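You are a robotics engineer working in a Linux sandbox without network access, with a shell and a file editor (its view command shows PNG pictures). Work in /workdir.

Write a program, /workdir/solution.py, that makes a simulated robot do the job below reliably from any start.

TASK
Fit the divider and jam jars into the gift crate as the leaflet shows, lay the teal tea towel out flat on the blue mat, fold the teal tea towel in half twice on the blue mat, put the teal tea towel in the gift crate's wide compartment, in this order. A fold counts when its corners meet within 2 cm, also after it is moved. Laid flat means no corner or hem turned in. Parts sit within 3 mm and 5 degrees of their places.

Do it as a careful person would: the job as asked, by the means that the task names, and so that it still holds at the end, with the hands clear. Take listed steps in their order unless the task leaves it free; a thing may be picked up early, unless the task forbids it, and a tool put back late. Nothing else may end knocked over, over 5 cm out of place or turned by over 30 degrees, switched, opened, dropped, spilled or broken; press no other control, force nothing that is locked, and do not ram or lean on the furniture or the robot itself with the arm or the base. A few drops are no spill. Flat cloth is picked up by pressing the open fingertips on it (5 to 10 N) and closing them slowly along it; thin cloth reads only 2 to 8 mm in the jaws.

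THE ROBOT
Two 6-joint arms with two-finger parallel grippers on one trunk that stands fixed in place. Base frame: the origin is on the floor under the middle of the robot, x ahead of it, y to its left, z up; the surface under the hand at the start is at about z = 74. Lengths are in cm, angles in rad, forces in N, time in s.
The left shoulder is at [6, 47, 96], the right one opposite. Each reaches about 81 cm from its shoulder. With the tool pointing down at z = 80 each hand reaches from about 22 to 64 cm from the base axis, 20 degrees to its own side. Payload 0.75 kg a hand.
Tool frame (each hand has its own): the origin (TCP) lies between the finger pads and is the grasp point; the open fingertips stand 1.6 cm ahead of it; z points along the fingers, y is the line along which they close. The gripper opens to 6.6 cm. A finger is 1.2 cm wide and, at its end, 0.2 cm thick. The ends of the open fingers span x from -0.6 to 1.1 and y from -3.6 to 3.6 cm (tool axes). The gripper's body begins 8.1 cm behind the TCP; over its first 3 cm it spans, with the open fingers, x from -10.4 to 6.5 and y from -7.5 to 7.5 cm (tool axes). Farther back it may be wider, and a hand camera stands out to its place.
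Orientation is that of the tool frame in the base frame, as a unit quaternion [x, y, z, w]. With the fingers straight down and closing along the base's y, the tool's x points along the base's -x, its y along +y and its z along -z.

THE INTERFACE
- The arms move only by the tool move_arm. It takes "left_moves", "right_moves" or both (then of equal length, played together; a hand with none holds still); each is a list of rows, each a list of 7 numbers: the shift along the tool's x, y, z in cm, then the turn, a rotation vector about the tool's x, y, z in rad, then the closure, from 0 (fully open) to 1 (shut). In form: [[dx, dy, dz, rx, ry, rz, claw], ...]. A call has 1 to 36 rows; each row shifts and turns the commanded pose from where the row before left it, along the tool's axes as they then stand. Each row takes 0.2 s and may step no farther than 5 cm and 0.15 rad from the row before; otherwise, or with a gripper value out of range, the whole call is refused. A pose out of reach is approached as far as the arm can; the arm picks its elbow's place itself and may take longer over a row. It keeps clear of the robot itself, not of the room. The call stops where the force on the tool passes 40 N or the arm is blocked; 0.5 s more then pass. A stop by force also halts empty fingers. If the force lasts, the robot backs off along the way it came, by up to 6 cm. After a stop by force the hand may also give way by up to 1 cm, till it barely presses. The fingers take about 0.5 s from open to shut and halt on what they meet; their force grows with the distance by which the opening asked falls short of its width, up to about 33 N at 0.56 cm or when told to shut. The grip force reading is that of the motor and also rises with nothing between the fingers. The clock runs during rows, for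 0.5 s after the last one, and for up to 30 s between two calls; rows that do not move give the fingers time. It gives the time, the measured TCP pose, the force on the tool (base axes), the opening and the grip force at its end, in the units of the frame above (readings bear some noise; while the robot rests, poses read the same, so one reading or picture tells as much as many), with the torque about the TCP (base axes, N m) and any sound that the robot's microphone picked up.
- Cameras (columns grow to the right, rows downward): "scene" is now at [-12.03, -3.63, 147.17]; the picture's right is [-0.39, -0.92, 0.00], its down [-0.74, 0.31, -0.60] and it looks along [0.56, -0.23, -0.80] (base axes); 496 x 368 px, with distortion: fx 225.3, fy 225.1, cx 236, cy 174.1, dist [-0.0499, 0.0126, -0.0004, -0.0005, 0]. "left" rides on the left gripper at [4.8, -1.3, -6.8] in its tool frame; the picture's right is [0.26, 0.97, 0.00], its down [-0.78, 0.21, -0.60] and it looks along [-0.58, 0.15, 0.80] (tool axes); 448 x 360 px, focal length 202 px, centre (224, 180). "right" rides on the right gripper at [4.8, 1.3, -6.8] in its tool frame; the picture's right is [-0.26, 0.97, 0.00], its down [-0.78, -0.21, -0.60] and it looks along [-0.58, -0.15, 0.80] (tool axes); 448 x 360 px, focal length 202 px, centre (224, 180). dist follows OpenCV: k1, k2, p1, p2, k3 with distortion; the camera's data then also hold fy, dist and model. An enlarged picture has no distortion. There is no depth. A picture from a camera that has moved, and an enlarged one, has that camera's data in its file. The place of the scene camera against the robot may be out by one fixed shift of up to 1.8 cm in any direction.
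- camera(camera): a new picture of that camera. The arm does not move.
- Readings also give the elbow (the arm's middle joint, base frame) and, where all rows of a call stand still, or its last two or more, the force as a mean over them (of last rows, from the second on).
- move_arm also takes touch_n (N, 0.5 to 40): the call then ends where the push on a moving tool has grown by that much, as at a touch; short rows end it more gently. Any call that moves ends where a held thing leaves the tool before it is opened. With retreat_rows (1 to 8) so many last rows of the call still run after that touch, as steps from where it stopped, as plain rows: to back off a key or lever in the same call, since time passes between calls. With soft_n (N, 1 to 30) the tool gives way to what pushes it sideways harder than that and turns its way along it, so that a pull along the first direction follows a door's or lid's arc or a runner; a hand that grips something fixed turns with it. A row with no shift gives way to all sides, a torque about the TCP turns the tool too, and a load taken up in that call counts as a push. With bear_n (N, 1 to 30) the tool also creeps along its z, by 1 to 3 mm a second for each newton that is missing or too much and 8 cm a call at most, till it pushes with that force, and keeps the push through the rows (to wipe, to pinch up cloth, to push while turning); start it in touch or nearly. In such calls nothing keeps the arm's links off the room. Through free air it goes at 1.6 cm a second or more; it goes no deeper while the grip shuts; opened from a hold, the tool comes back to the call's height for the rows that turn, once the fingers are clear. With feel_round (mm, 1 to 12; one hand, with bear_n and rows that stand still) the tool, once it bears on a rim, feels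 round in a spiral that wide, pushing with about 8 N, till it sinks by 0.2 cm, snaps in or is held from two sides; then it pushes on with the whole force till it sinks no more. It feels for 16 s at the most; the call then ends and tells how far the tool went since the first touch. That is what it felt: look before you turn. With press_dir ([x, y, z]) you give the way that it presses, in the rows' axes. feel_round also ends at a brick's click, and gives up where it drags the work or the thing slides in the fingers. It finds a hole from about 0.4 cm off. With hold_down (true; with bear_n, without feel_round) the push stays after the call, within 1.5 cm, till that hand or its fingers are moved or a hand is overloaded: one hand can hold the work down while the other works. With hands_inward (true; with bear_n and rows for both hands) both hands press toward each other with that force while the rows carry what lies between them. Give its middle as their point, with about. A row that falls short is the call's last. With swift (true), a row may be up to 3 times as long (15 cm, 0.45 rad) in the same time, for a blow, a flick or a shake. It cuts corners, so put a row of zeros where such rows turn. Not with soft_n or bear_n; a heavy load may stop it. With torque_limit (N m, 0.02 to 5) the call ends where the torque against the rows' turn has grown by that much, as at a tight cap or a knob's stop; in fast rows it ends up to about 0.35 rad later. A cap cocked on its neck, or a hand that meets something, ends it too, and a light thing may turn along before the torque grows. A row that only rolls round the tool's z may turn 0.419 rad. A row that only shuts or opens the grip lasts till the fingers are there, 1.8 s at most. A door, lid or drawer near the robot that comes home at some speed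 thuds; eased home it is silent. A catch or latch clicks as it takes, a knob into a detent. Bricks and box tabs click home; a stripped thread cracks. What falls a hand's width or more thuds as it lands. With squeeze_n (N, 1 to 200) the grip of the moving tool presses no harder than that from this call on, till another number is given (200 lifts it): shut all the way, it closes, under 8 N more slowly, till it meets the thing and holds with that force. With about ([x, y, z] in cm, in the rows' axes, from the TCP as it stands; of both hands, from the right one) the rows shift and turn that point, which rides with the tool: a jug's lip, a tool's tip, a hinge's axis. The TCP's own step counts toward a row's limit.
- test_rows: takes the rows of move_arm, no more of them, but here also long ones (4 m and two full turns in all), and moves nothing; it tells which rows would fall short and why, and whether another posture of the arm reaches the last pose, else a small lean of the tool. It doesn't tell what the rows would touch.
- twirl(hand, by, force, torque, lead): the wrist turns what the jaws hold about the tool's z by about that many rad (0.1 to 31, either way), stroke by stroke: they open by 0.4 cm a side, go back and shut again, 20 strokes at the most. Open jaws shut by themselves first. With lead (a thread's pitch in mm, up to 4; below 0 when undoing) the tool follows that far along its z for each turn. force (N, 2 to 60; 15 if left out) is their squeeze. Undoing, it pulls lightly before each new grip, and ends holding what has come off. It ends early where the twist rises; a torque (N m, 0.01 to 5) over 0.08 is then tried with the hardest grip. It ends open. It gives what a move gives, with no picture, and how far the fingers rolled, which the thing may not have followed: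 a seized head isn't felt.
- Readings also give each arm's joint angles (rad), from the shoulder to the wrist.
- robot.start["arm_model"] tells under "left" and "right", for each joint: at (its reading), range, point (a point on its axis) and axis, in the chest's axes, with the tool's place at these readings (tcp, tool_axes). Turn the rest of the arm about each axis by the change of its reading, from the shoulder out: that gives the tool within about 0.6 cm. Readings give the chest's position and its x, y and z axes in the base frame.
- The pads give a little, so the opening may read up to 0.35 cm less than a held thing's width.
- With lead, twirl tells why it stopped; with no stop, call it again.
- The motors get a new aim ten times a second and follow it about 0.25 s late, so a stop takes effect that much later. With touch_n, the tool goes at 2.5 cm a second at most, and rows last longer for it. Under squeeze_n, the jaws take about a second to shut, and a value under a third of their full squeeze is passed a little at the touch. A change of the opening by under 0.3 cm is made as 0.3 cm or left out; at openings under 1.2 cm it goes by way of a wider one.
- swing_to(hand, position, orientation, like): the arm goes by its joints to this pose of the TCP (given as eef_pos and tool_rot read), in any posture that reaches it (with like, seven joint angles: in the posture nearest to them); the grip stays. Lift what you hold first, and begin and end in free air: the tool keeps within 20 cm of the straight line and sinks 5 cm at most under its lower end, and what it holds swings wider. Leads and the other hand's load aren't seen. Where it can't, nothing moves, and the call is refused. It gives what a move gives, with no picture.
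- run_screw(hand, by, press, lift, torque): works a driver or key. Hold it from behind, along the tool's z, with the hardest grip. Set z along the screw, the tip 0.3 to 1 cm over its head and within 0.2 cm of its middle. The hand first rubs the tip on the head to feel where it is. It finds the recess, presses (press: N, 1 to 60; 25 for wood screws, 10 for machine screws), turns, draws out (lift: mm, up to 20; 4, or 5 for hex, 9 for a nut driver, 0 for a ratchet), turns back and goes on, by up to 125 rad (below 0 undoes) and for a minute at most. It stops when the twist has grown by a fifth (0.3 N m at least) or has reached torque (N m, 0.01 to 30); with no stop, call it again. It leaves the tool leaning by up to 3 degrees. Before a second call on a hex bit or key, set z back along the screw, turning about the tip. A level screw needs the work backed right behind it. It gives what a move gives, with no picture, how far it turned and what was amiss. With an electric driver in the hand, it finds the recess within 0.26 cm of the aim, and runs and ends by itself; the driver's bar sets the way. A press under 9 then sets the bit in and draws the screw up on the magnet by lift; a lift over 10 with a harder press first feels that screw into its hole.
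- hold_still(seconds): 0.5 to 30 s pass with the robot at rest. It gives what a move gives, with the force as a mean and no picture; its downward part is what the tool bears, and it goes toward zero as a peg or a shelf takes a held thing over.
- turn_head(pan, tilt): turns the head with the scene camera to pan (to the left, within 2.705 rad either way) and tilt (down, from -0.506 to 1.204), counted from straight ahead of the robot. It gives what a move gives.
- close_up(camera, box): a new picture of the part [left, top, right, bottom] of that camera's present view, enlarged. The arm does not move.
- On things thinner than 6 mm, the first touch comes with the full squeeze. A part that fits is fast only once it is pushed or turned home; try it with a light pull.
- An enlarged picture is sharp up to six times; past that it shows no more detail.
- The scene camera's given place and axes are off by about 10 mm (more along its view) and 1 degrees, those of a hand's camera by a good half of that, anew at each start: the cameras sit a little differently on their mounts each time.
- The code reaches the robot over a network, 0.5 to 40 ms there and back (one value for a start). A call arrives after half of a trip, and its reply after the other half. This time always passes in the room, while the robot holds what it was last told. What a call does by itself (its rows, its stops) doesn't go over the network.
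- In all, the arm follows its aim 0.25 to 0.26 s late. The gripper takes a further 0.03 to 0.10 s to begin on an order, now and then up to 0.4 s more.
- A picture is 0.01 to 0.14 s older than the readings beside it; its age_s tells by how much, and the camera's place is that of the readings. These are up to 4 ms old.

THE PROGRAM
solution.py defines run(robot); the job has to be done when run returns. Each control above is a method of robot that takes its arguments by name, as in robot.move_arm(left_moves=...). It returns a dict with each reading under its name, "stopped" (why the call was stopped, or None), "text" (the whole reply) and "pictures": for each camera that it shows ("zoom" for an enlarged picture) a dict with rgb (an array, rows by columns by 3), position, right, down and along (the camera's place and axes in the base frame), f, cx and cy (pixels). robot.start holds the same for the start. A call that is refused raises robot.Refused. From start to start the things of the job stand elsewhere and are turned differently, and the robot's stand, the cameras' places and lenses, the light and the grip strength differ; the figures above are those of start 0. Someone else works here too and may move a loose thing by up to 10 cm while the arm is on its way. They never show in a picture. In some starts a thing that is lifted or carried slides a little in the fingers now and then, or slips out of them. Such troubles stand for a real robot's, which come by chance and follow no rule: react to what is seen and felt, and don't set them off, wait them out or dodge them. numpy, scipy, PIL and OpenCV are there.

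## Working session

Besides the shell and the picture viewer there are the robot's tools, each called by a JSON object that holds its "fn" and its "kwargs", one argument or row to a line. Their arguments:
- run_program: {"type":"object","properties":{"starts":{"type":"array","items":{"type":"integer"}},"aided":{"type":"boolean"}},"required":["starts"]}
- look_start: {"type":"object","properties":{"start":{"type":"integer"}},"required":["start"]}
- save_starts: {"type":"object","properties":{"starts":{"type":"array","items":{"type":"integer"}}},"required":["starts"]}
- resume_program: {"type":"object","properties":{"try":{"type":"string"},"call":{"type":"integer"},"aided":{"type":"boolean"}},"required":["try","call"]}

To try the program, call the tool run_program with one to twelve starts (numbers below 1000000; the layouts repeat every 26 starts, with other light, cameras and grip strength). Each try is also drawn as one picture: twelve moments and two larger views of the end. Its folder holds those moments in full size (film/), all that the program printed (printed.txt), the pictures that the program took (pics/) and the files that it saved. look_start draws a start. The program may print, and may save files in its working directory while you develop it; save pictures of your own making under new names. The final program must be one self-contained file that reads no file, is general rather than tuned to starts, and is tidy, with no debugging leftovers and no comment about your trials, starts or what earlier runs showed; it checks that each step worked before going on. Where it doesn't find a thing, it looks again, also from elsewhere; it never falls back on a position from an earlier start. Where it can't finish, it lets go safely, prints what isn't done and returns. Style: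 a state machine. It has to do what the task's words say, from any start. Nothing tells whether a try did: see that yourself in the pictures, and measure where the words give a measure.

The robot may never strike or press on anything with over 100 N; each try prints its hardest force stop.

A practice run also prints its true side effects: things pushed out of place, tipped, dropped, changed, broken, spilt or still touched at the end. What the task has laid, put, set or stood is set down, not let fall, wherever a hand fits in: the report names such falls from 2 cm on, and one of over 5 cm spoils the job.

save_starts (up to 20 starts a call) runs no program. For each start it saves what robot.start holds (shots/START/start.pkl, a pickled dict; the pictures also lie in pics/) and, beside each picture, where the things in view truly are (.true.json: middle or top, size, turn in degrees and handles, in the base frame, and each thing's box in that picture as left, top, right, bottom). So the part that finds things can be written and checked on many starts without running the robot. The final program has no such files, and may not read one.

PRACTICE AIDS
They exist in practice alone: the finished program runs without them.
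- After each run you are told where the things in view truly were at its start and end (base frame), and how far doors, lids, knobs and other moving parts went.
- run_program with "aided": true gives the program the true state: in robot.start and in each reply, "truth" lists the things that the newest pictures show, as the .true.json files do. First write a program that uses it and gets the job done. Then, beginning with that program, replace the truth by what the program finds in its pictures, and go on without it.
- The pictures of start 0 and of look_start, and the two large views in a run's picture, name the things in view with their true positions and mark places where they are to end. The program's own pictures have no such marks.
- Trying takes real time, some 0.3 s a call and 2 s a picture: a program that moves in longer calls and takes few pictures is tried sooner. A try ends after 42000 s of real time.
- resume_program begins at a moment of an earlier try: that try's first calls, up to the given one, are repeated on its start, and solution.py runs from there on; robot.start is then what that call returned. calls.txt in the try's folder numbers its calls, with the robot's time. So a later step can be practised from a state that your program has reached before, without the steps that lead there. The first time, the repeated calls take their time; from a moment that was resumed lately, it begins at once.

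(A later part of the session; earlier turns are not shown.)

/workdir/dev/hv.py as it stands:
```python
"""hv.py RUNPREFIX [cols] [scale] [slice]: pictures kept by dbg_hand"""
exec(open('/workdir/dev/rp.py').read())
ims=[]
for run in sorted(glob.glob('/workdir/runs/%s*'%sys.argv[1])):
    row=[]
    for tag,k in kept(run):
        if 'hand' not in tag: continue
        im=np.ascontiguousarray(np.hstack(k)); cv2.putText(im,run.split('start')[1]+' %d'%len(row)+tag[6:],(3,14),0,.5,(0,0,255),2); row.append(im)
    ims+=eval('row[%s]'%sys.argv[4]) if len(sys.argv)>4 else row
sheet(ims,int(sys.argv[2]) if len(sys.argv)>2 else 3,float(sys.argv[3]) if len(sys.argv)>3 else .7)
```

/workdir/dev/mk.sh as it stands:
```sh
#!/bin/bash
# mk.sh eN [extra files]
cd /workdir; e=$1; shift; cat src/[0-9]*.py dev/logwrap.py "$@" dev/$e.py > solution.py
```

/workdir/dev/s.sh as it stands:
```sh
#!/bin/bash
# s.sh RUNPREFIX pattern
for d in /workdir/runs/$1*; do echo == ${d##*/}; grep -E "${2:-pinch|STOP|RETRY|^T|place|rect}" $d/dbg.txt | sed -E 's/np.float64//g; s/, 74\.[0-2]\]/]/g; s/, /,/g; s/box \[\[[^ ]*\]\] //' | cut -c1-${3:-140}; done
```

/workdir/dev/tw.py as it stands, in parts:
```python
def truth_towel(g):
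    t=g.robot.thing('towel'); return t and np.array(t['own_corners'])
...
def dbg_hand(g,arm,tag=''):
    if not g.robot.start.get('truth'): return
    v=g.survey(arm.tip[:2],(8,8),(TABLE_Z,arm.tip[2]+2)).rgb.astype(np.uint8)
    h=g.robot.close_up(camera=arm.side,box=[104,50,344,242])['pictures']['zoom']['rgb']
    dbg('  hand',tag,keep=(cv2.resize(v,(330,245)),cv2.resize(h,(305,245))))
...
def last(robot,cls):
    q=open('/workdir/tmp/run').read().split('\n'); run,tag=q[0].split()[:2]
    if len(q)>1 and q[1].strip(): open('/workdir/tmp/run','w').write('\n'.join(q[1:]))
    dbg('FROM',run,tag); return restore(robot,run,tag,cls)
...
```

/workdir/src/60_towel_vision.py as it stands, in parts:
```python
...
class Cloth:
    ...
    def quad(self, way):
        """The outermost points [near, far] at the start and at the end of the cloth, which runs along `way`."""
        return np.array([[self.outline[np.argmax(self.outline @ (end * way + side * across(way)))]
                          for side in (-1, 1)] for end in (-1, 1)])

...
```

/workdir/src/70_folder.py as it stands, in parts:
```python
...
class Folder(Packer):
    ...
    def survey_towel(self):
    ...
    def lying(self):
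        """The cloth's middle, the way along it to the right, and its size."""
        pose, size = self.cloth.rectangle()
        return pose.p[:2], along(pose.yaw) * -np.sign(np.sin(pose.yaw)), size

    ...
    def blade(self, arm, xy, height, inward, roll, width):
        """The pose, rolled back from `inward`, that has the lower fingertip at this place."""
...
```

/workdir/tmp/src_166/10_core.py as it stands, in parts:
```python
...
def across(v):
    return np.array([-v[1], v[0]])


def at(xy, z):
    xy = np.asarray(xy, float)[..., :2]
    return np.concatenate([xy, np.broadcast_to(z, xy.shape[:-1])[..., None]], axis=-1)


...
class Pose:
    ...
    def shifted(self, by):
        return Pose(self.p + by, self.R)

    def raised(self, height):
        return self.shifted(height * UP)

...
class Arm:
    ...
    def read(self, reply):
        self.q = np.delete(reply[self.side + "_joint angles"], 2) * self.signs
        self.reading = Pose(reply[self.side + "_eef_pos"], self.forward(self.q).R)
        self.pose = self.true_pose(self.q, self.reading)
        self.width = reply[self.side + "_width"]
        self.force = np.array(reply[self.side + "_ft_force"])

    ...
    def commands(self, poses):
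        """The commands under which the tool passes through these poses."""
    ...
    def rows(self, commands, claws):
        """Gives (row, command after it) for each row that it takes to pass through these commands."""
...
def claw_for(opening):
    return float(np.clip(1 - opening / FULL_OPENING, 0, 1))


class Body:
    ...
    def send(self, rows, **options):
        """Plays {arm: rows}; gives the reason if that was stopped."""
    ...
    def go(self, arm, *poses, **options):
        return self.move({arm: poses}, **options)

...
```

{"fn": "run_program", "kwargs": {
  "starts": [0,1,2,3,4,5,6,7,8,10,11,12],
  "aided": true
}}

```text
start 0: the program ran to its end; ended at 462 s after 303 calls; force stops 0; side effects: none; picture: runs/168_start0/film.png
truly, at the start (base frame, cm): crate divider middle [51.5, -46.5, 77.0], turned 170.0 degrees; strawberry jam jar middle [39.1, -49.0, 78.0], turned 170.0 degrees; quince jam jar middle [44.8, -54.3, 78.0], turned 170.0 degrees; gooseberry jam jar middle [40.6, -40.1, 78.0], turned 170.0 degrees; rhubarb jam jar middle [47.7, -37.0, 78.0], turned 170.0 degrees; blackberry jam jar middle [46.2, -45.6, 78.0], turned 170.0 degrees; teal tea towel middle [45.3, 19.8, 75.5], its own corners [[56.1, 5.2, 74.1], [66.2, 19.0, 74.1], [25.9, 18.1, 74.1], [34.6, 8.8, 74.1]], 37% lying open; blue mat top [45.0, -7.0, 74.0], turned -90.0 degrees; gift crate's wide compartment top [45.5, -45.5, 74.6], turned 170.0 degrees; gift crate middle [49.0, -46.1, 76.1], turned 170.0 degrees
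truly, at the end (base frame, cm): crate divider middle [56.8, -47.6, 77.0], turned 170.0 degrees; strawberry jam jar middle [62.0, -37.7, 78.0], turned 170.0 degrees; quince jam jar middle [61.2, -42.8, 78.0], turned 170.0 degrees; gooseberry jam jar middle [60.3, -48.1, 78.0], turned 170.0 degrees; rhubarb jam jar middle [59.4, -53.4, 78.0], turned 170.0 degrees; blackberry jam jar middle [58.5, -58.5, 78.0], turned 170.0 degrees; teal tea towel middle [45.9, -45.3, 75.0], its own corners [[37.3, -55.3, 75.2], [37.1, -55.5, 75.0], [37.2, -55.2, 74.8], [36.6, -54.9, 74.7]], 26% lying open; blue mat top [45.0, -7.0, 74.0], turned -90.0 degrees; gift crate's wide compartment top [45.8, -45.6, 74.6], turned 170.0 degrees; gift crate middle [49.3, -46.2, 76.1], turned 170.0 degrees
Done.

start 1: the program ran to its end; ended at 592 s after 402 calls; force stops 0; side effects: none; picture: runs/168_start1/film.png
truly, at the start (base frame, cm): crate divider middle [37.8, -46.5, 77.0], turned -14.0 degrees; strawberry jam jar middle [50.3, -44.9, 78.0], turned -14.0 degrees; quince jam jar middle [45.0, -39.2, 78.0], turned -14.0 degrees; gooseberry jam jar middle [48.2, -53.7, 78.0], turned -14.0 degrees; rhubarb jam jar middle [40.8, -56.3, 78.0], turned -14.0 degrees; blackberry jam jar middle [42.9, -47.8, 78.0], turned -14.0 degrees; teal tea towel middle [44.0, 20.8, 75.5], its own corners [[54.7, 6.0, 74.1], [65.0, 19.7, 74.1], [24.6, 19.6, 74.1], [32.3, 9.9, 74.1]], 37% lying open; blue mat top [45.0, -7.0, 74.0], turned -90.0 degrees; gift crate's wide compartment top [43.7, -47.9, 74.6], turned -14.0 degrees; gift crate middle [40.2, -47.1, 76.1], turned -14.0 degrees
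truly, at the end (base frame, cm): crate divider middle [32.6, -45.4, 77.0], turned -14.0 degrees; strawberry jam jar middle [26.7, -54.8, 78.0], turned -13.0 degrees; quince jam jar middle [28.0, -49.6, 78.0], turned -13.0 degrees; gooseberry jam jar middle [29.2, -44.6, 78.0], turned -13.0 degrees; rhubarb jam jar middle [30.4, -39.3, 78.0], turned -13.0 degrees; blackberry jam jar middle [31.6, -34.3, 78.0], turned -14.0 degrees; teal tea towel middle [35.3, 5.9, 74.6], its own corners [[25.0, 13.8, 74.1], [28.1, -7.7, 74.4], [28.1, -6.0, 74.3], [28.2, -5.8, 74.1]], 29% lying open; blue mat top [45.0, -7.0, 74.0], turned -90.0 degrees; gift crate's wide compartment top [43.4, -47.9, 74.6], turned -14.0 degrees; gift crate middle [40.0, -47.1, 76.1], turned -14.0 degrees
Not done: fold the towel again, put the towel in the crate

start 2: the program ran to its end; ended at 547 s after 359 calls; force stops 0; side effects: none; picture: runs/168_start2/film.png
truly, at the start (base frame, cm): crate divider middle [50.6, -40.5, 77.0], turned -5.0 degrees; strawberry jam jar middle [62.7, -37.0, 78.0], turned -5.0 degrees; quince jam jar middle [56.6, -32.2, 78.0], turned -5.0 degrees; gooseberry jam jar middle [62.0, -45.9, 78.0], turned -5.0 degrees; rhubarb jam jar middle [55.2, -49.7, 78.0], turned -5.0 degrees; blackberry jam jar middle [55.9, -40.9, 78.0], turned -5.0 degrees; teal tea towel middle [47.5, 28.4, 75.5], its own corners [[52.0, 10.7, 74.1], [66.6, 19.8, 74.1], [28.9, 34.3, 74.1], [33.5, 22.2, 74.1]], 37% lying open; blue mat top [45.0, 3.0, 74.0], turned -90.0 degrees; gift crate's wide compartment top [56.7, -41.0, 74.6], turned -5.0 degrees; gift crate middle [53.1, -40.7, 76.1], turned -5.0 degrees
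truly, at the end (base frame, cm): crate divider middle [45.4, -40.3, 77.0], turned -5.0 degrees; strawberry jam jar middle [40.8, -50.6, 78.0], turned -5.0 degrees; quince jam jar middle [41.3, -45.1, 78.0], turned -4.0 degrees; gooseberry jam jar middle [41.9, -39.9, 78.0], turned -4.0 degrees; rhubarb jam jar middle [42.2, -34.8, 78.0], turned -1.0 degrees; blackberry jam jar middle [42.7, -29.5, 78.0], turned -1.0 degrees; teal tea towel middle [55.7, -38.1, 76.5], its own corners [[47.0, -28.9, 79.1], [48.3, -50.6, 74.9], [47.9, -50.4, 74.8], [47.6, -49.9, 74.7]], 24% lying open; blue mat top [45.0, 3.0, 74.0], turned -90.0 degrees; gift crate's wide compartment top [56.5, -41.1, 74.6], turned -5.0 degrees; gift crate middle [52.9, -40.8, 76.1], turned -5.0 degrees
place_jars: a part slipped out of the fingers
place_jars: a part slipped out of the fingers
place_jars: a part slipped out of the fingers
place_jars: the grip missed
Done.

start 3: the program ran to its end; ended at 470 s after 314 calls; force stops 0; side effects: none; picture: runs/168_start3/film.png
truly, at the start (base frame, cm): crate divider middle [41.2, -50.1, 77.0], turned 91.0 degrees; strawberry jam jar middle [36.6, -38.4, 78.0], turned 91.0 degrees; quince jam jar middle [32.4, -44.9, 78.0], turned 91.0 degrees; gooseberry jam jar middle [45.6, -38.2, 78.0], turned 91.0 degrees; rhubarb jam jar middle [50.0, -44.7, 78.0], turned 91.0 degrees; blackberry jam jar middle [41.2, -44.8, 78.0], turned 91.0 degrees; teal tea towel middle [44.6, 17.2, 75.5], its own corners [[54.7, 1.9, 74.1], [65.5, 15.2, 74.1], [25.1, 16.7, 74.1], [33.4, 6.8, 74.1]], 37% lying open; blue mat top [45.0, -7.0, 74.0], turned -90.0 degrees; gift crate middle [41.2, -47.6, 76.1], turned 91.0 degrees; jam gift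 leaflet middle [75.8, -32.7, 87.3], turned -92.0 degrees
truly, at the end (base frame, cm): crate divider middle [41.2, -55.5, 77.0], turned 91.0 degrees; strawberry jam jar middle [52.0, -59.1, 78.0], turned 90.0 degrees; quince jam jar middle [46.7, -59.1, 78.0], turned 90.0 degrees; gooseberry jam jar middle [41.4, -59.0, 78.0], turned 91.0 degrees; rhubarb jam jar middle [36.0, -59.0, 78.0], turned 91.0 degrees; blackberry jam jar middle [30.8, -59.2, 78.0], turned 91.0 degrees; teal tea towel middle [41.5, -44.9, 75.1], its own corners [[45.6, -52.5, 75.4], [53.2, -51.9, 75.0], [52.3, -52.1, 74.9], [52.3, -52.1, 74.7]], 25% lying open; blue mat top [45.0, -7.0, 74.0], turned -90.0 degrees; gift crate's wide compartment top [41.1, -44.4, 74.6], turned 91.0 degrees; gift crate middle [41.1, -47.9, 76.1], turned 91.0 degrees
Done.

start 4: the program ran to its end; ended at 504 s after 347 calls; force stops 0; side effects: none; picture: runs/168_start4/film.png
truly, at the start (base frame, cm): crate divider middle [43.0, -48.0, 77.0], turned -90.0 degrees; strawberry jam jar middle [47.5, -59.8, 78.0], turned -90.0 degrees; quince jam jar middle [51.8, -53.3, 78.0], turned -90.0 degrees; gooseberry jam jar middle [38.5, -59.8, 78.0], turned -90.0 degrees; rhubarb jam jar middle [34.2, -53.3, 78.0], turned -90.0 degrees; blackberry jam jar middle [43.0, -53.3, 78.0], turned -90.0 degrees; teal tea towel middle [46.3, 22.7, 75.5], its own corners [[56.2, 7.4, 74.1], [67.2, 20.7, 74.1], [26.8, 22.4, 74.1], [35.0, 12.3, 74.1]], 37% lying open; blue mat top [45.0, -7.0, 74.0], turned -90.0 degrees; gift crate's wide compartment top [43.0, -54.1, 74.6], turned -90.0 degrees; gift crate middle [43.0, -50.5, 76.1], turned -90.0 degrees
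truly, at the end (base frame, cm): crate divider middle [42.8, -42.6, 77.0], turned -90.0 degrees; strawberry jam jar middle [32.3, -39.0, 78.0], turned -89.0 degrees; quince jam jar middle [37.7, -39.1, 78.0], turned -89.0 degrees; gooseberry jam jar middle [42.8, -38.9, 78.0], turned -89.0 degrees; rhubarb jam jar middle [48.2, -39.1, 78.0], turned -90.0 degrees; blackberry jam jar middle [53.5, -38.9, 78.0], turned -90.0 degrees; teal tea towel middle [45.2, -52.8, 76.3], its own corners [[54.1, -44.0, 75.0], [32.7, -46.4, 74.9], [32.6, -46.3, 74.7], [32.4, -48.8, 74.7]], 24% lying open; blue mat top [45.0, -7.0, 74.0], turned -90.0 degrees; gift crate's wide compartment top [42.9, -53.7, 74.6], turned -90.0 degrees; gift crate middle [42.9, -50.1, 76.1], turned -90.0 degrees
Done.

start 5: the program ran to its end; ended at 412 s after 287 calls; force stops 0; side effects: none; picture: runs/168_start5/film.png
truly, at the start (base frame, cm): crate divider middle [48.3, -49.6, 77.0], turned -99.0 degrees; strawberry jam jar middle [50.9, -62.0, 78.0], turned -99.0 degrees; quince jam jar middle [56.1, -56.3, 78.0], turned -99.0 degrees; gooseberry jam jar middle [42.0, -60.6, 78.0], turned -99.0 degrees; rhubarb jam jar middle [38.8, -53.5, 78.0], turned -99.0 degrees; blackberry jam jar middle [47.5, -54.9, 78.0], turned -99.0 degrees; teal tea towel middle [44.6, 22.6, 75.5], its own corners [[52.3, 6.1, 74.1], [65.0, 17.6, 74.1], [25.3, 25.0, 74.1], [32.0, 13.9, 74.1]], 37% lying open; blue mat top [45.0, -7.0, 74.0], turned -90.0 degrees; gift crate's wide compartment top [47.3, -55.6, 74.6], turned -99.0 degrees; gift crate middle [47.9, -52.1, 76.1], turned -99.0 degrees
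truly, at the end (base frame, cm): crate divider middle [49.2, -44.4, 77.0], turned -99.0 degrees; strawberry jam jar middle [39.4, -39.2, 78.0], turned -99.0 degrees; quince jam jar middle [44.5, -40.1, 78.0], turned -99.0 degrees; gooseberry jam jar middle [49.9, -40.9, 78.0], turned -100.0 degrees; rhubarb jam jar middle [55.1, -41.9, 78.0], turned -99.0 degrees; blackberry jam jar middle [60.3, -42.6, 78.0], turned -100.0 degrees; teal tea towel middle [34.6, 5.9, 74.7], its own corners [[27.8, -2.1, 76.4], [27.8, -5.9, 77.6], [26.5, -3.0, 74.2], [26.6, -3.7, 74.1]], 25% lying open; blue mat top [45.0, -7.0, 74.0], turned -90.0 degrees; gift crate's wide compartment top [47.5, -55.4, 74.6], turned -99.0 degrees; gift crate middle [48.0, -51.9, 76.1], turned -99.0 degrees
Not done: fold the towel again, put the towel in the crate

start 6: the program ran to its end; ended at 475 s after 322 calls; force stops 0; side effects: none; picture: runs/168_start6/film.png
truly, at the start (base frame, cm): crate divider middle [43.1, -50.1, 77.0], turned 58.0 degrees; strawberry jam jar middle [45.6, -37.7, 78.0], turned 58.0 degrees; quince jam jar middle [38.5, -40.9, 78.0], turned 58.0 degrees; gooseberry jam jar middle [53.2, -42.6, 78.0], turned 58.0 degrees; rhubarb jam jar middle [53.3, -50.4, 78.0], turned 58.0 degrees; blackberry jam jar middle [45.9, -45.6, 78.0], turned 58.0 degrees; teal tea towel middle [46.9, 21.2, 75.5], its own corners [[56.6, 5.7, 74.1], [67.7, 18.8, 74.1], [27.4, 21.1, 74.1], [35.4, 11.0, 74.1]], 37% lying open; blue mat top [45.0, -7.0, 74.0], turned -90.0 degrees; gift crate's wide compartment top [46.3, -45.0, 74.6], turned 58.0 degrees; gift crate middle [44.4, -48.0, 76.1], turned 58.0 degrees
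truly, at the end (base frame, cm): crate divider middle [40.4, -54.6, 77.0], turned 58.0 degrees; strawberry jam jar middle [47.2, -63.2, 78.0], turned 58.0 degrees; quince jam jar middle [42.9, -60.5, 78.0], turned 57.0 degrees; gooseberry jam jar middle [38.4, -57.4, 78.0], turned 58.0 degrees; rhubarb jam jar middle [34.0, -54.6, 78.0], turned 57.0 degrees; blackberry jam jar middle [29.4, -52.0, 78.0], turned 58.0 degrees; teal tea towel middle [45.6, -45.7, 74.9], its own corners [[51.3, -57.4, 75.2], [51.8, -57.6, 75.0], [51.7, -57.3, 74.9], [51.2, -57.5, 74.7]], 27% lying open; blue mat top [45.0, -7.0, 74.0], turned -90.0 degrees; gift crate's wide compartment top [46.2, -45.1, 74.6], turned 58.0 degrees; gift crate middle [44.3, -48.2, 76.1], turned 58.0 degrees
Done.

start 7: the program ran to its end; ended at 540 s after 375 calls; force stops 0; side effects: none; picture: runs/168_start7/film.png
truly, at the start (base frame, cm): crate divider middle [53.8, -39.8, 77.0], turned -86.0 degrees; strawberry jam jar middle [59.1, -51.3, 78.0], turned -86.0 degrees; quince jam jar middle [63.0, -44.5, 78.0], turned -86.0 degrees; gooseberry jam jar middle [50.2, -51.9, 78.0], turned -86.0 degrees; rhubarb jam jar middle [45.4, -45.7, 78.0], turned -86.0 degrees; blackberry jam jar middle [54.2, -45.1, 78.0], turned -86.0 degrees; teal tea towel middle [40.3, 27.7, 75.4], its own corners [[51.6, 13.1, 74.1], [61.3, 27.3, 74.1], [20.9, 25.6, 74.1], [29.0, 16.1, 74.1]], 37% lying open; blue mat top [45.0, 3.0, 74.0], turned -90.0 degrees; gift crate's wide compartment top [54.2, -45.9, 74.6], turned -86.0 degrees; gift crate middle [54.0, -42.3, 76.1], turned -86.0 degrees
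truly, at the end (base frame, cm): crate divider middle [53.2, -34.7, 77.0], turned -86.0 degrees; strawberry jam jar middle [42.3, -31.9, 78.0], turned -86.0 degrees; quince jam jar middle [47.7, -31.6, 78.0], turned -86.0 degrees; gooseberry jam jar middle [52.9, -31.1, 78.0], turned -86.0 degrees; rhubarb jam jar middle [58.4, -30.7, 78.0], turned -83.0 degrees; blackberry jam jar middle [63.6, -30.3, 78.0], turned -85.0 degrees; teal tea towel middle [53.7, -45.9, 75.1], its own corners [[42.1, -39.8, 75.2], [42.3, -39.1, 75.0], [42.0, -39.4, 74.8], [42.4, -39.0, 74.7]], 26% lying open; blue mat top [45.0, 3.0, 74.0], turned -90.0 degrees; gift crate's wide compartment top [54.1, -45.8, 74.6], turned -86.0 degrees; gift crate middle [53.9, -42.3, 76.1], turned -86.0 degrees
place_jars: a part slipped out of the fingers
place_jars: the pink jar is not in view
place_jars: the pink jar is not in view
place_jars: the pink jar is not in view
place_jars: the pink jar is not in view
place_jars: the pink jar is not in view
Done.

start 8: the program ran to its end; ended at 453 s after 249 calls; force stops 0; side effects: none; picture: runs/168_start8/film.png
truly, at the start (base frame, cm): crate divider middle [49.7, -43.9, 77.0], turned -175.0 degrees; strawberry jam jar middle [38.3, -49.3, 78.0], turned -175.0 degrees; quince jam jar middle [45.1, -53.1, 78.0], turned -175.0 degrees; gooseberry jam jar middle [37.6, -40.4, 78.0], turned -175.0 degrees; rhubarb jam jar middle [43.7, -35.6, 78.0], turned -175.0 degrees; blackberry jam jar middle [44.4, -44.3, 78.0], turned -175.0 degrees; teal tea towel middle [45.0, 18.0, 75.5], its own corners [[56.9, 4.2, 74.1], [66.0, 18.7, 74.1], [25.8, 15.1, 74.1], [35.2, 6.3, 74.1]], 37% lying open; blue mat top [45.0,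 -7.0, 74.0], turned -90.0 degrees; gift crate middle [47.2, -44.1, 76.1], turned -175.0 degrees
truly, at the end (base frame, cm): crate divider middle [56.7, -39.9, 79.0], turned -175.0 degrees; strawberry jam jar middle [40.4, -49.1, 78.0], turned -175.0 degrees; quince jam jar middle [47.3, -52.8, 78.0], turned -175.0 degrees; gooseberry jam jar middle [39.6, -40.2, 78.0], turned -175.0 degrees; rhubarb jam jar middle [43.7, -36.5, 78.0], turned 175.0 degrees; blackberry jam jar middle [46.0, -44.2, 78.0], turned -173.0 degrees; teal tea towel middle [45.0, 18.0, 75.5], its own corners [[56.9, 4.2, 74.1], [66.0, 18.7, 74.1], [25.8, 15.1, 74.1], [35.2, 6.3, 74.1]], 37% lying open; blue mat top [45.0, -7.0, 74.0], turned -90.0 degrees; gift crate's wide compartment top [45.8, -44.1, 74.6], turned -175.0 degrees; gift crate middle [49.4, -43.8, 76.1], turned -175.0 degrees
place_divider: the divider does not go into its slots
place_divider: the divider does not go into its slots
place_divider: the divider is not where it was
place_divider: the divider is not where it was
place_divider: the divider is not where it was
place_divider: the divider is not where it was
place_divider: the divider is not where it was
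Not done: fit the divider, fit the jars, lay the towel out flat, fold the towel, fold the towel again, put the towel in the crate

start 10: the program ran to its end; ended at 535 s after 362 calls; force stops 0; side effects: none; picture: runs/168_start10/film.png
truly, at the start (base frame, cm): crate divider middle [47.2, -48.4, 77.0], turned 140.0 degrees; strawberry jam jar middle [35.3, -44.3, 78.0], turned 140.0 degrees; quince jam jar middle [37.5, -51.7, 78.0], turned 140.0 degrees; gooseberry jam jar middle [41.1, -37.4, 78.0], turned 140.0 degrees; rhubarb jam jar middle [48.8, -38.3, 78.0], turned 140.0 degrees; blackberry jam jar middle [43.2, -45.0, 78.0], turned 140.0 degrees; teal tea towel middle [44.0, 22.9, 75.5], its own corners [[47.5, 5.0, 74.1], [62.6, 13.2, 74.1], [25.8, 29.9, 74.1], [29.7, 17.5, 74.1]], 37% lying open; blue mat top [45.0, -7.0, 74.0], turned -90.0 degrees; gift crate's wide compartment top [42.6, -44.5, 74.6], turned 140.0 degrees; gift crate middle [45.3, -46.8, 76.1], turned 140.0 degrees
truly, at the end (base frame, cm): crate divider middle [51.4, -51.8, 77.0], turned 140.0 degrees; strawberry jam jar middle [60.9, -46.0, 78.0], turned 140.0 degrees; quince jam jar middle [57.5, -50.1, 78.0], turned 140.0 degrees; gooseberry jam jar middle [54.1, -54.0, 78.0], turned 140.0 degrees; rhubarb jam jar middle [50.7, -58.1, 78.0], turned 140.0 degrees; blackberry jam jar middle [47.4, -62.2, 78.0], turned 140.0 degrees; teal tea towel middle [43.6, -3.0, 74.1], its own corners [[60.4, 20.1, 74.1], [26.8, 19.4, 74.1], [26.7, -25.7, 74.1], [56.9, -22.4, 74.1]], 100% lying open; blue mat top [45.0, -7.0, 74.0], turned -90.0 degrees; gift crate's wide compartment top [42.8, -44.6, 74.6], turned 140.0 degrees; gift crate middle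 [45.5, -46.9, 76.1], turned 140.0 degrees
Not done: lay the towel out flat, fold the towel, fold the towel again, put the towel in the crate

start 11: the program ran to its end; ended at 530 s after 361 calls; force stops 0; side effects: none; picture: runs/168_start11/film.png
truly, at the start (base frame, cm): crate divider middle [51.4, -51.7, 77.0], turned 135.0 degrees; strawberry jam jar middle [39.8, -46.5, 78.0], turned 135.0 degrees; quince jam jar middle [41.4, -54.1, 78.0], turned 135.0 degrees; gooseberry jam jar middle [46.2, -40.1, 78.0], turned 135.0 degrees; rhubarb jam jar middle [53.8, -41.7, 78.0], turned 135.0 degrees; blackberry jam jar middle [47.6, -47.9, 78.0], turned 135.0 degrees; teal tea towel middle [46.0, 20.6, 75.5], its own corners [[58.5, 7.4, 74.1], [66.9, 22.3, 74.1], [26.9, 16.9, 74.1], [36.7, 8.5, 74.1]], 37% lying open; blue mat top [45.0, -7.0, 74.0], turned -90.0 degrees; gift crate's wide compartment top [47.1, -47.4, 74.6], turned 135.0 degrees; gift crate middle [49.6, -49.9, 76.1], turned 135.0 degrees
truly, at the end (base frame, cm): crate divider middle [55.4, -55.5, 77.0], turned 135.0 degrees; strawberry jam jar middle [65.5, -50.5, 78.0], turned 135.0 degrees; quince jam jar middle [61.8, -54.2, 78.0], turned 135.0 degrees; gooseberry jam jar middle [58.0, -58.0, 78.0], turned 136.0 degrees; rhubarb jam jar middle [54.3, -61.7, 78.0], turned 135.0 degrees; blackberry jam jar middle [50.4, -65.4, 78.0], turned 135.0 degrees; teal tea towel middle [47.1, -47.4, 75.0], its own corners [[34.3, -50.0, 75.2], [33.7, -50.2, 75.0], [34.2, -50.4, 74.9], [34.0, -50.0, 74.7]], 27% lying open; blue mat top [45.0, -7.0, 74.0], turned -90.0 degrees; gift crate's wide compartment top [47.5, -47.6, 74.6], turned 135.0 degrees; gift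 crate middle [50.0, -50.1, 76.1], turned 135.0 degrees
place_jars: the green jar does not go into its pocket
Done.

start 12: the program ran to its end; ended at 487 s after 322 calls; force stops 0; side effects: none; picture: runs/168_start12/film.png
truly, at the start (base frame, cm): crate divider middle [45.8, -45.3, 77.0], turned -103.0 degrees; strawberry jam jar middle [47.7, -57.8, 78.0], turned -103.0 degrees; quince jam jar middle [53.3, -52.4, 78.0], turned -103.0 degrees; gooseberry jam jar middle [38.9, -55.8, 78.0], turned -103.0 degrees; rhubarb jam jar middle [36.1, -48.5, 78.0], turned -103.0 degrees; blackberry jam jar middle [44.7, -50.4, 78.0], turned -103.0 degrees; teal tea towel middle [48.3, 22.9, 75.5], its own corners [[52.8, 5.2, 74.1], [67.4, 14.2, 74.1], [29.7, 28.8, 74.1], [34.4, 16.7, 74.1]], 37% lying open; blue mat top [45.0, -7.0, 74.0], turned -90.0 degrees; gift crate's wide compartment top [44.5, -51.2, 74.6], turned -103.0 degrees; gift crate middle [45.3, -47.7, 76.1], turned -103.0 degrees
truly, at the end (base frame, cm): crate divider middle [47.0, -40.2, 77.0], turned -103.0 degrees; strawberry jam jar middle [37.5, -34.5, 78.0], turned -102.0 degrees; quince jam jar middle [42.7, -35.7, 78.0], turned -103.0 degrees; gooseberry jam jar middle [47.9, -36.8, 78.0], turned -103.0 degrees; rhubarb jam jar middle [53.1, -38.0, 78.0], turned -103.0 degrees; blackberry jam jar middle [58.2, -39.0, 78.0], turned -103.0 degrees; teal tea towel middle [44.4, -51.4, 75.0], its own corners [[53.5, -60.7, 75.3], [54.1, -60.8, 75.1], [54.2, -60.4, 74.9], [53.8, -60.8, 74.7]], 26% lying open; blue mat top [45.0, -7.0, 74.0], turned -90.0 degrees; gift crate's wide compartment top [44.6, -51.1, 74.6], turned -103.0 degrees; gift crate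 middle [45.4, -47.6, 76.1], turned -103.0 degrees
Done.
```

```bash
cd /workdir; bash dev/s.sh 168 'RETRY|STOP|SLIP|SLIDE|stowed|jar False|seated False|second look' 170
```

```text
== 168_start0
T 300 stowed w 0.0 2.48 top 76.8 open 0.26 [[37.3,-55.3,75.2],[37.1,-55.5,75.0],[37.2,-55.2,74.8],[36.6,-54.9,74.7]] gaps [0.3,0.7,0.9,0.4,0.4,0.8]
== 168_start1
== 168_start10
== 168_start11
jar False
jar False
jar False
jar False
jar False
RETRY place_jars the green jar does not go into its pocket
T 358 stowed w 0.0 2.52 top 77.0 open 0.27 [[34.3,-50.0,75.2],[33.7,-50.2,75.0],[34.2,-50.4,74.9],[34.0,-50.0,74.7]] gaps [0.7,0.5,0.6,0.5,0.5,0.5]
== 168_start12
jar False
jar False
crate second look <<run_path>.Pose object at 0x7f5ae2400d10> ['red','yellow','green','purple']
T 319 stowed w 0.0 2.52 top 76.9 open 0.26 [[53.5,-60.7,75.3],[54.1,-60.8,75.1],[54.2,-60.4,74.9],[53.8,-60.8,74.7]] gaps [0.6,0.6,0.7,0.5,0.9,0.5]
== 168_start2
STOP stopped in row 6 (right hand): the held thing left the tool; the commanded pose is now the measured one [0.0]
SLIP [ 2.89  0.05 13.68]
RETRY place_jars a part slipped out of the fingers
STOP stopped in row 7 (right hand): the held thing left the tool; the commanded pose is now the measured one [0.0]
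SLIP [ 2.81  8.78 15.72]
RETRY place_jars a part slipped out of the fingers
STOP stopped in row 7 (right hand): the held thing left the tool; the commanded pose is now the measured one [0.0]
SLIP [ 3.52  0.16 14.34]
RETRY place_jars a part slipped out of the fingers
RETRY place_jars the grip missed
T 356 stowed w 0.0 2.48 top 81.0 open 0.24 [[47.0,-28.9,79.1],[48.3,-50.6,74.9],[47.9,-50.4,74.8],[47.6,-49.9,74.7]] gaps [0.6,0.5,1.0]
== 168_start3
crate second look <<run_path>.Pose object at 0x7f6beacb3050> ['red','yellow','green','purple']
STOP stopped in row 20 (left hand): the held thing left the tool; the commanded pose is now the measured one [0.61,0.61]
crate second look <<run_path>.Pose object at 0x7f6c00974d10> ['red','yellow','green','purple']
T 311 stowed w 0.0 2.47 top 79.0 open 0.25 [[45.6,-52.5,75.4],[53.2,-51.9,75.0],[52.3,-52.1,74.9],[52.3,-52.1,74.7]] gaps [7.6,0.2,6.7,0.9,6.7,1.0]
== 168_start4
jar False
jar False
jar False
jar False
jar False
jar False
T 344 stowed w 0.0 2.5 top 80.7 open 0.24 [[54.1,-44.0,75.0],[32.7,-46.4,74.9],[32.6,-46.3,74.7],[32.4,-48.8,74.7]] gaps [2.5,0.2,2.4]
== 168_start5
jar False
jar False
STOP stopped in row 20 (left hand): the held thing left the tool; the commanded pose is now the measured one [0.68,0.76]
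STOP stopped in row 1 (right hand): the held thing left the tool; the commanded pose is now the measured one [0.36,0.36]
== 168_start6
jar False
jar False
T 319 stowed w 0.0 2.51 top 76.7 open 0.27 [[51.3,-57.4,75.2],[51.8,-57.6,75.0],[51.7,-57.3,74.9],[51.2,-57.5,74.7]] gaps [0.6,0.6,0.5,0.3,0.5,0.7]
== 168_start7
jar False
jar False
STOP stopped in row 5 (right hand): the held thing left the tool; the commanded pose is now the measured one [0.0]
SLIP [ 2.9  -9.27 13.51]
RETRY place_jars a part slipped out of the fingers
jar False
crate second look <<run_path>.Pose object at 0x7f1a3d5be810> ['red','yellow','green','purple']
RETRY place_jars the pink jar is not in view
crate second look <<run_path>.Pose object at 0x7f1a55569a90> ['red','yellow','green','purple']
RETRY place_jars the pink jar is not in view
crate second look <<run_path>.Pose object at 0x7f1a55568d10> ['red','yellow','green','purple']
RETRY place_jars the pink jar is not in view
crate second look <<run_path>.Pose object at 0x7f1a55569a90> ['red','yellow','green','purple']
RETRY place_jars the pink jar is not in view
crate second look <<run_path>.Pose object at 0x7f1a55568d10> ['red','yellow','green','purple']
RETRY place_jars the pink jar is not in view
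STOP stopped in row 20 (right hand): the held thing left the tool; the commanded pose is now the measured one [0.76,0.59]
STOP stopped in row 1 (left hand): the held thing left the tool; the commanded pose is now the measured one [0.33,0.33]
crate second look <<run_path>.Pose object at 0x7f1a55569a90> ['red','yellow','green','purple']
T 372 stowed w 0.0 2.48 top 77.4 open 0.26 [[42.1,-39.8,75.2],[42.3,-39.1,75.0],[42.0,-39.4,74.8],[42.4,-39.0,74.7]] gaps [0.8,0.6,1.0,0.5,0.6,0.3]
== 168_start8
seated False [-7.71 -0.15  7.23]
seated False [-7.94 -0.    7.27]
seated False [-7.81  0.22  7.23]
seated False [-8.    0.08  7.21]
RETRY place_divider the divider does not go into its slots
seated False [-7.86 -0.24  7.76]
seated False [-7.95  0.04  7.2 ]
seated False [-7.83  0.16  7.18]
seated False [-7.94  0.01  7.18]
RETRY place_divider the divider does not go into its slots
RETRY place_divider the divider is not where it was
RETRY place_divider the divider is not where it was
RETRY place_divider the divider is not where it was
RETRY place_divider the divider is not where it was
RETRY place_divider the divider is not where it was
```

```bash
cd /workdir && for s in 2 3 4 0 6; do echo == $s; sed -n '/STATE second_fold/,$p' runs/168_start$s/dbg.txt | grep -E 'pinch|behind|T .* (see|held|lifted)|edges' | sed -E 's/np.float64//g; s/, 74\.[0-2]\]/]/g; s/, /,/g; s/box \[\[[^ ]*\]\] //; s/top .* open [0-9.]+ //; s/gaps.*//' | tail -6| cut -c1-150; done; python3 dev/hv.py '168_start[2340]' 3 0.75 '-5:-2'
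```

```text
== 2
T 323 see w 2.55 2.52 [[30.3,-4.8,74.6],[30.1,-5.2,74.4],[30.0,-4.7],[30.0,-4.8]] 
  edges [16.5 16.8] [22.  22.6] 0.4
pinch 0.27
T 338 held w 0.0 0.27 [[30.2,2.9,74.8],[30.7,-4.5,76.3],[30.6,-4.2,75.5],[30.4,-4.4,74.6]] 
  behind 0.00
T 342 lifted w 0.0 0.27 [[31.8,4.4,77.7],[30.3,3.1,89.5],[29.9,2.6,88.5],[30.1,-0.4,86.9]] 
== 3
T 275 see w 2.48 2.47 [[28.4,-5.0,74.6],[28.6,-6.1,74.4],[28.5,-4.9,74.3],[28.4,-5.2]] 
  edges [16.1 16.3] [22.7 23. ] 0.5
pinch 0.43
T 293 held w 0.0 0.43 [[28.8,2.1,74.8],[29.2,-5.9,76.4],[28.6,-4.8,75.5],[29.0,-5.3,74.5]] 
  behind 0.00
T 297 lifted w 0.0 0.34 [[30.8,5.0,82.6],[29.0,2.1,90.1],[28.7,2.0,88.3],[28.6,1.7,88.0]] 
== 4
T 311 see w 2.5 2.54 [[28.2,-4.4,74.6],[28.3,-5.3,74.4],[28.5,-4.6,74.3],[28.4,-4.9]] 
  edges [16.3 16.6] [22.1 22.3] 0.3
pinch 0.31
T 326 held w 0.0 0.31 [[28.5,3.0,74.8],[28.6,-5.1,75.8],[28.7,-4.6,75.2],[28.9,-5.0,74.3]] 
  behind 0.00
T 330 lifted w 0.0 0.31 [[29.9,7.8,75.0],[28.1,1.4,89.0],[28.3,1.2,88.1],[28.8,-1.4,86.9]] 
== 0
T 267 see w 2.52 2.52 [[29.8,-5.2,74.5],[30.0,-5.6,74.4],[29.8,-4.9,74.3],[29.7,-5.3]] 
  edges [16.5 16.5] [22.4 22.3] 0.3
pinch 0.36
T 282 held w 0.0 0.36 [[30.4,-3.5,77.9],[30.4,-4.7,76.8],[30.1,-4.2,76.1],[30.0,-4.7,74.8]] 
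  behind 0.00
T 286 lifted w 0.0 0.32 [[30.5,3.3,89.4],[30.2,2.2,89.7],[29.9,1.7,88.7],[29.3,1.5,88.0]] 
== 6
T 286 see w 2.51 2.51 [[28.7,-4.5,74.6],[28.7,-5.0,74.4],[29.1,-4.7,74.3],[28.9,-4.8]] 
  edges [16.4 16.5] [22.3 22.3] 0.2
pinch 0.43
T 301 held w 0.0 0.43 [[29.6,-4.2,76.9],[29.6,-4.7,76.4],[29.7,-4.3,75.7],[30.1,-4.9,74.4]] 
  behind 0.00
T 305 lifted w 0.0 0.36 [[29.3,1.3,89.4],[29.1,1.0,89.7],[29.3,0.9,88.9],[29.8,-1.8,87.2]] 
```

View /workdir/tmp/m.png

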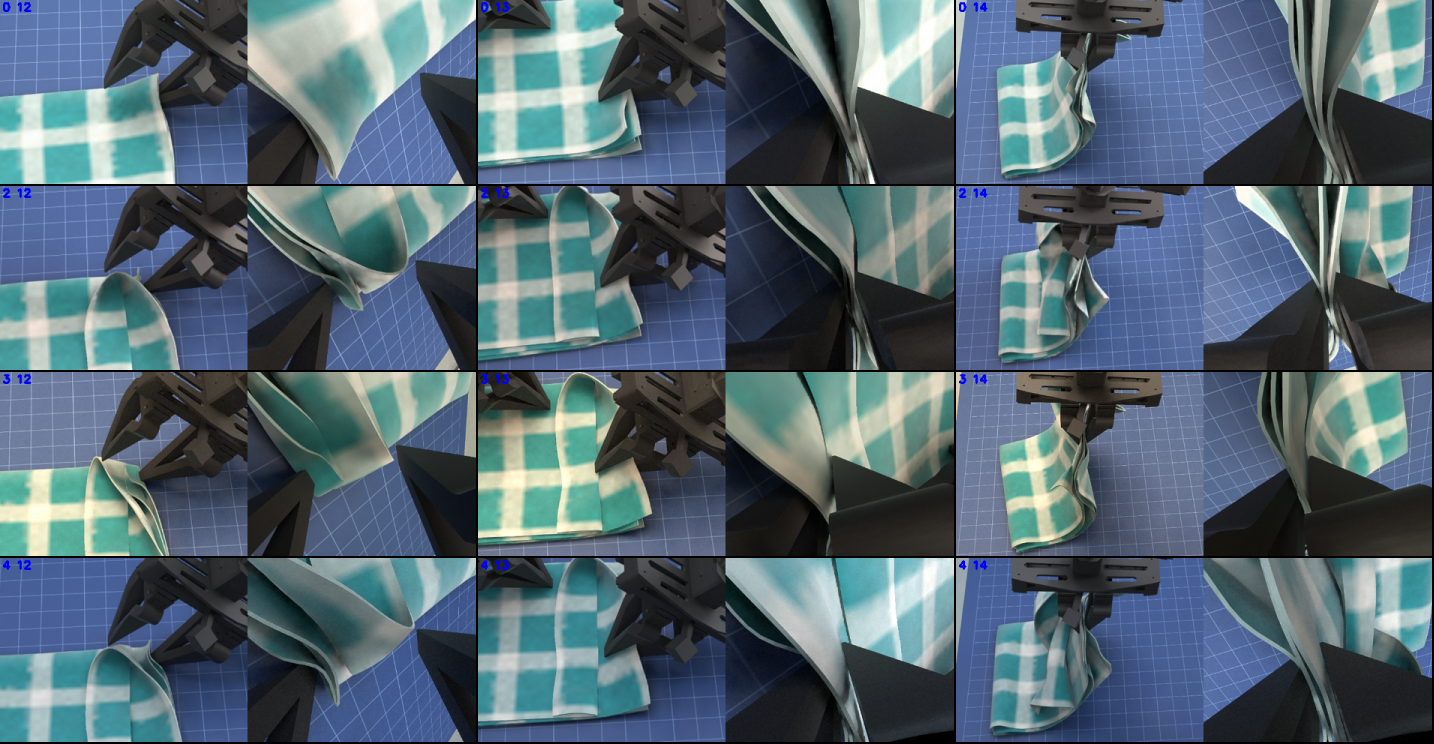

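```bash
cd /workdir && grep -H "STATE put_away" runs/168_start{2,3,4,0,6,7,11,12}/dbg.txt | sed 's/runs.168_//; s/.dbg.txt:STATE//' | tr '\n' ';'; cat > dev/e62.py <<'EOF'
def run(robot):
    A=eval(open('/workdir/tmp/run').readline().split(None,2)[2]); g,_=last(robot,Job); arm=g.right
    for entry,S,every in A:
        g.survey_towel(); way=g.lying()[1]; near,far=g.cloth.quad(way)[1]; inward=-way; c0=truth_towel(g)
        pose=lambda d,h,r,w:g.blade(arm,far+d*inward+entry*across(inward),h,inward,r,w)
        S=[(-1.5,1,*S[0][2:]),*S]; first=pose(*S[0]); g.go(arm,first.raised(8),first.raised(2),opening=S[0][-1]); g.go(arm,first,step=1)
        keys=[*np.concatenate([np.linspace(a,b,7)[1:] for a,b in zip(S,S[1:])])]
        cuts=[0]+[k for k in every if k<len(keys)]+[len(keys)]
        for a,b in zip(cuts,cuts[1:]):
            g.send({arm:arm.rows(arm.commands([pose(*k) for k in keys[a:b]]),[claw_for(k[-1]) for k in keys[a:b]])})
            dbg_hand(g,arm,str(keys[b-1].round(1))); c=truth_towel(g)
        print(entry,S[1:],'moved',(c-c0)[:,1].round(1),'up',(c-c0)[:,2].round(1))
        g.go(arm,*[arm.pose.shifted(at(o*way,u)) for o,u in((3,.5),(5,2),(5,8))],step=.7)
    g.survey_towel(); print((truth_towel(g)-c0)[:,1].round(1))
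EOF
bash dev/mk.sh e62 dev/tw.py; echo "168_start2 323 [(1.5,[(-1.5,-0.2,0.25,6),(0.8,-0.2,0.25,6),(3,2,0.3,6),(3.2,0.4,0.3,6),(3,0.3,0.8,4.5)],[12,14,15,16,17,18,20,22,24,26,28])]" > tmp/run
```

```text
start2 put_away 323;start3 put_away 275;start4 put_away 311;start0 put_away 267;start6 put_away 286;start7 put_away 336;start11 put_away 325;start12 put_away 283;
```

{"fn": "resume_program", "kwargs": {
  "try": "168_start2",
  "call": 323,
  "aided": true
}}

```text
start 2: the program ran to its end; ended at 507 s after 45 calls; force stops 0; side effects: none; picture: runs/169_start2/film.png
truly, at the start (base frame, cm): crate divider middle [50.6, -40.5, 77.0], turned -5.0 degrees; strawberry jam jar middle [62.7, -37.0, 78.0], turned -5.0 degrees; quince jam jar middle [56.6, -32.2, 78.0], turned -5.0 degrees; gooseberry jam jar middle [62.0, -45.9, 78.0], turned -5.0 degrees; rhubarb jam jar middle [55.2, -49.7, 78.0], turned -5.0 degrees; blackberry jam jar middle [55.9, -40.9, 78.0], turned -5.0 degrees; teal tea towel middle [47.5, 28.4, 75.5], its own corners [[52.0, 10.7, 74.1], [66.6, 19.8, 74.1], [28.9, 34.3, 74.1], [33.5, 22.2, 74.1]], 37% lying open; blue mat top [45.0, 3.0, 74.0], turned -90.0 degrees; gift crate's wide compartment top [56.7, -41.0, 74.6], turned -5.0 degrees; gift crate middle [53.1, -40.7, 76.1], turned -5.0 degrees
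truly, at the end (base frame, cm): crate divider middle [45.4, -40.3, 77.0], turned -5.0 degrees; strawberry jam jar middle [40.8, -50.6, 78.0], turned -5.0 degrees; quince jam jar middle [41.3, -45.1, 78.0], turned -4.0 degrees; gooseberry jam jar middle [41.9, -39.9, 78.0], turned -4.0 degrees; rhubarb jam jar middle [42.2, -34.8, 78.0], turned -1.0 degrees; blackberry jam jar middle [42.7, -29.5, 78.0], turned -1.0 degrees; teal tea towel middle [37.8, 6.3, 74.4], its own corners [[30.7, -4.7, 74.6], [30.5, -5.2, 74.4], [30.4, -4.6, 74.2], [30.5, -4.7, 74.1]], 26% lying open; blue mat top [45.0, 3.0, 74.0], turned -90.0 degrees; gift crate's wide compartment top [56.5, -41.1, 74.6], turned -5.0 degrees; gift crate middle [52.9, -40.8, 76.1], turned -5.0 degrees
1.5 [(-1.5, -0.2, 0.25, 6), (0.8, -0.2, 0.25, 6), (3, 2, 0.3, 6), (3.2, 0.4, 0.3, 6), (3, 0.3, 0.8, 4.5)] moved [0.1 0.  0.1 0.1] up [0. 0. 0. 0.]
[0.1 0.  0.1 0.1]
```

```bash
cd /workdir && python3 dev/hv.py 169 3 0.75
```

```text
(no output)
```

View /workdir/tmp/m.png

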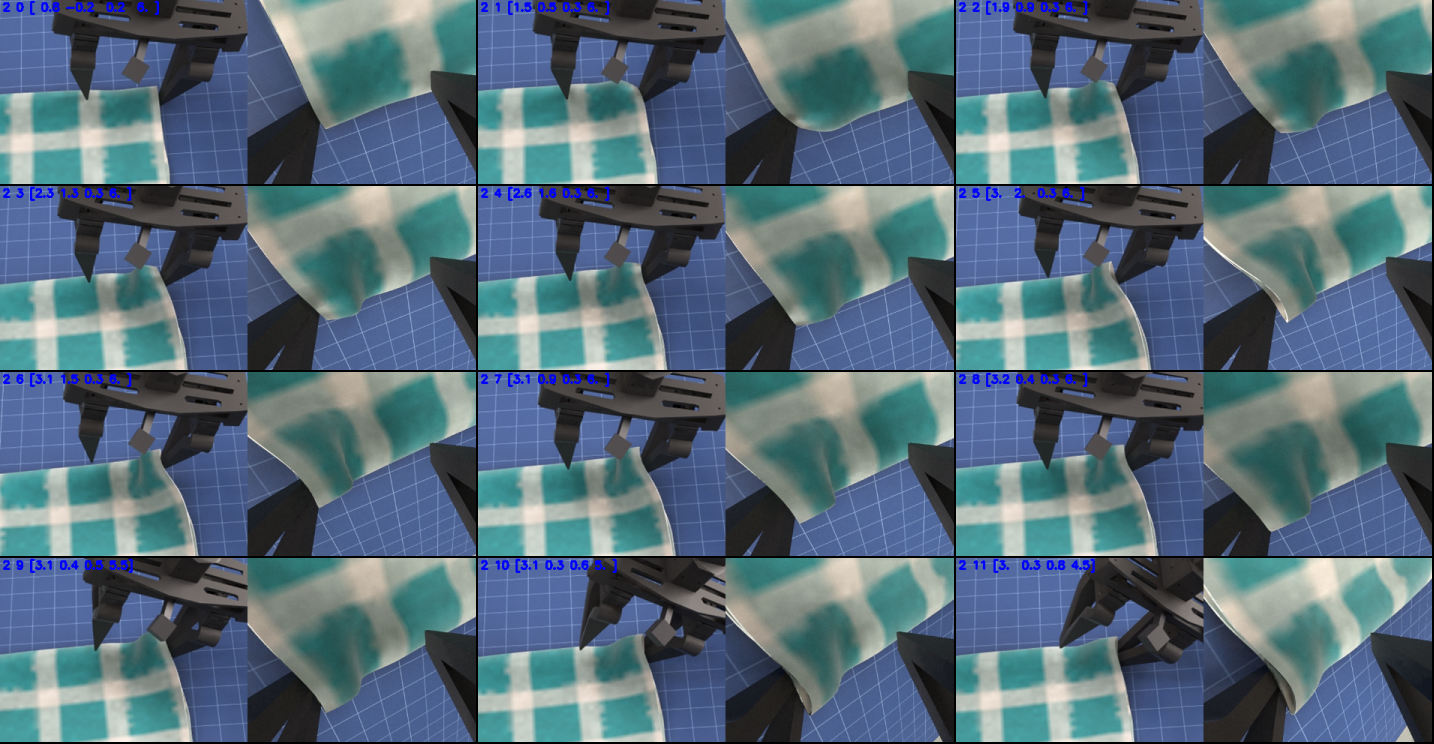

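```bash
cd /workdir && cat > dev/e62.py <<'EOF'
V=dict(a=[(-1.5,-0.2,0.25,6),(0.8,-0.2,0.25,6),(3,2,0.3,6),(3.2,0.4,0.3,6),(3,0.3,0.8,4.5)],
 b=[(-1.5,-0.2,0.25,6),(0.8,-0.2,0.25,6),(2,2,0.3,6),(2.2,0.6,0.5,6),(3,0.3,0.8,4.5)],
 c=[(-1.5,-0.2,0.25,6),(0.8,-0.2,0.25,6),(2.2,1.6,0.6,5),(2.6,0.6,0.8,4.5),(3,0.3,0.8,4.5)],
 d=[(-1.5,-0.2,0.25,6),(0.6,-0.2,0.25,6),(1.5,1.5,0.4,5),(2,0.6,0.7,4.5),(3,0.3,0.8,4.5)],
 e=[(-1.5,-0.2,0.6,5),(0.8,-0.2,0.6,5),(2.5,1.8,0.6,5),(2.8,0.6,0.8,4.5),(3,0.3,0.8,4.5)])
exec(open('/workdir/tmp/more.py').read())
def run(robot):
    A=open('/workdir/tmp/run').readline().split()[2:]; g,_=last(robot,Job); arm=g.right
    for v in A:
        S,entry=V[v[0]],float(v[1:] or 1.5)
        g.survey_towel(); way=g.lying()[1]; near,far=g.cloth.quad(way)[1]; inward=-way; c0=truth_towel(g)
        pose=lambda d,h,r,w:g.blade(arm,far+d*inward+entry*across(inward),h,inward,r,w)
        S=[(-1.5,1,*S[0][2:]),*S]; first=pose(*S[0]); g.go(arm,first.raised(8),first.raised(2),opening=S[0][-1]); g.go(arm,first,step=1)
        keys=[*np.concatenate([np.linspace(a,b,7)[1:] for a,b in zip(S,S[1:])])]
        g.send({arm:arm.rows(arm.commands([pose(*k) for k in keys]),[claw_for(k[-1]) for k in keys])})
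        dbg_hand(g,arm,v); c=truth_towel(g)
        g.go(arm,arm.pose.raised(2),step=.4); dbg_hand(g,arm,v); g.go(arm,arm.pose.raised(-2),step=.4)
        print(v,(c-c0)[:,1].round(1),end='; ')
        if (c-c0)[0,1]>3: return
        g.go(arm,*[arm.pose.shifted(at(o*way,u)) for o,u in((3,.5),(5,2),(5,8))],step=.7)
EOF
touch tmp/more.py; bash dev/mk.sh e62 dev/tw.py; echo "168_start2 323 b c d e a a2 a1 a" > tmp/run
```

```text
(no output)
```

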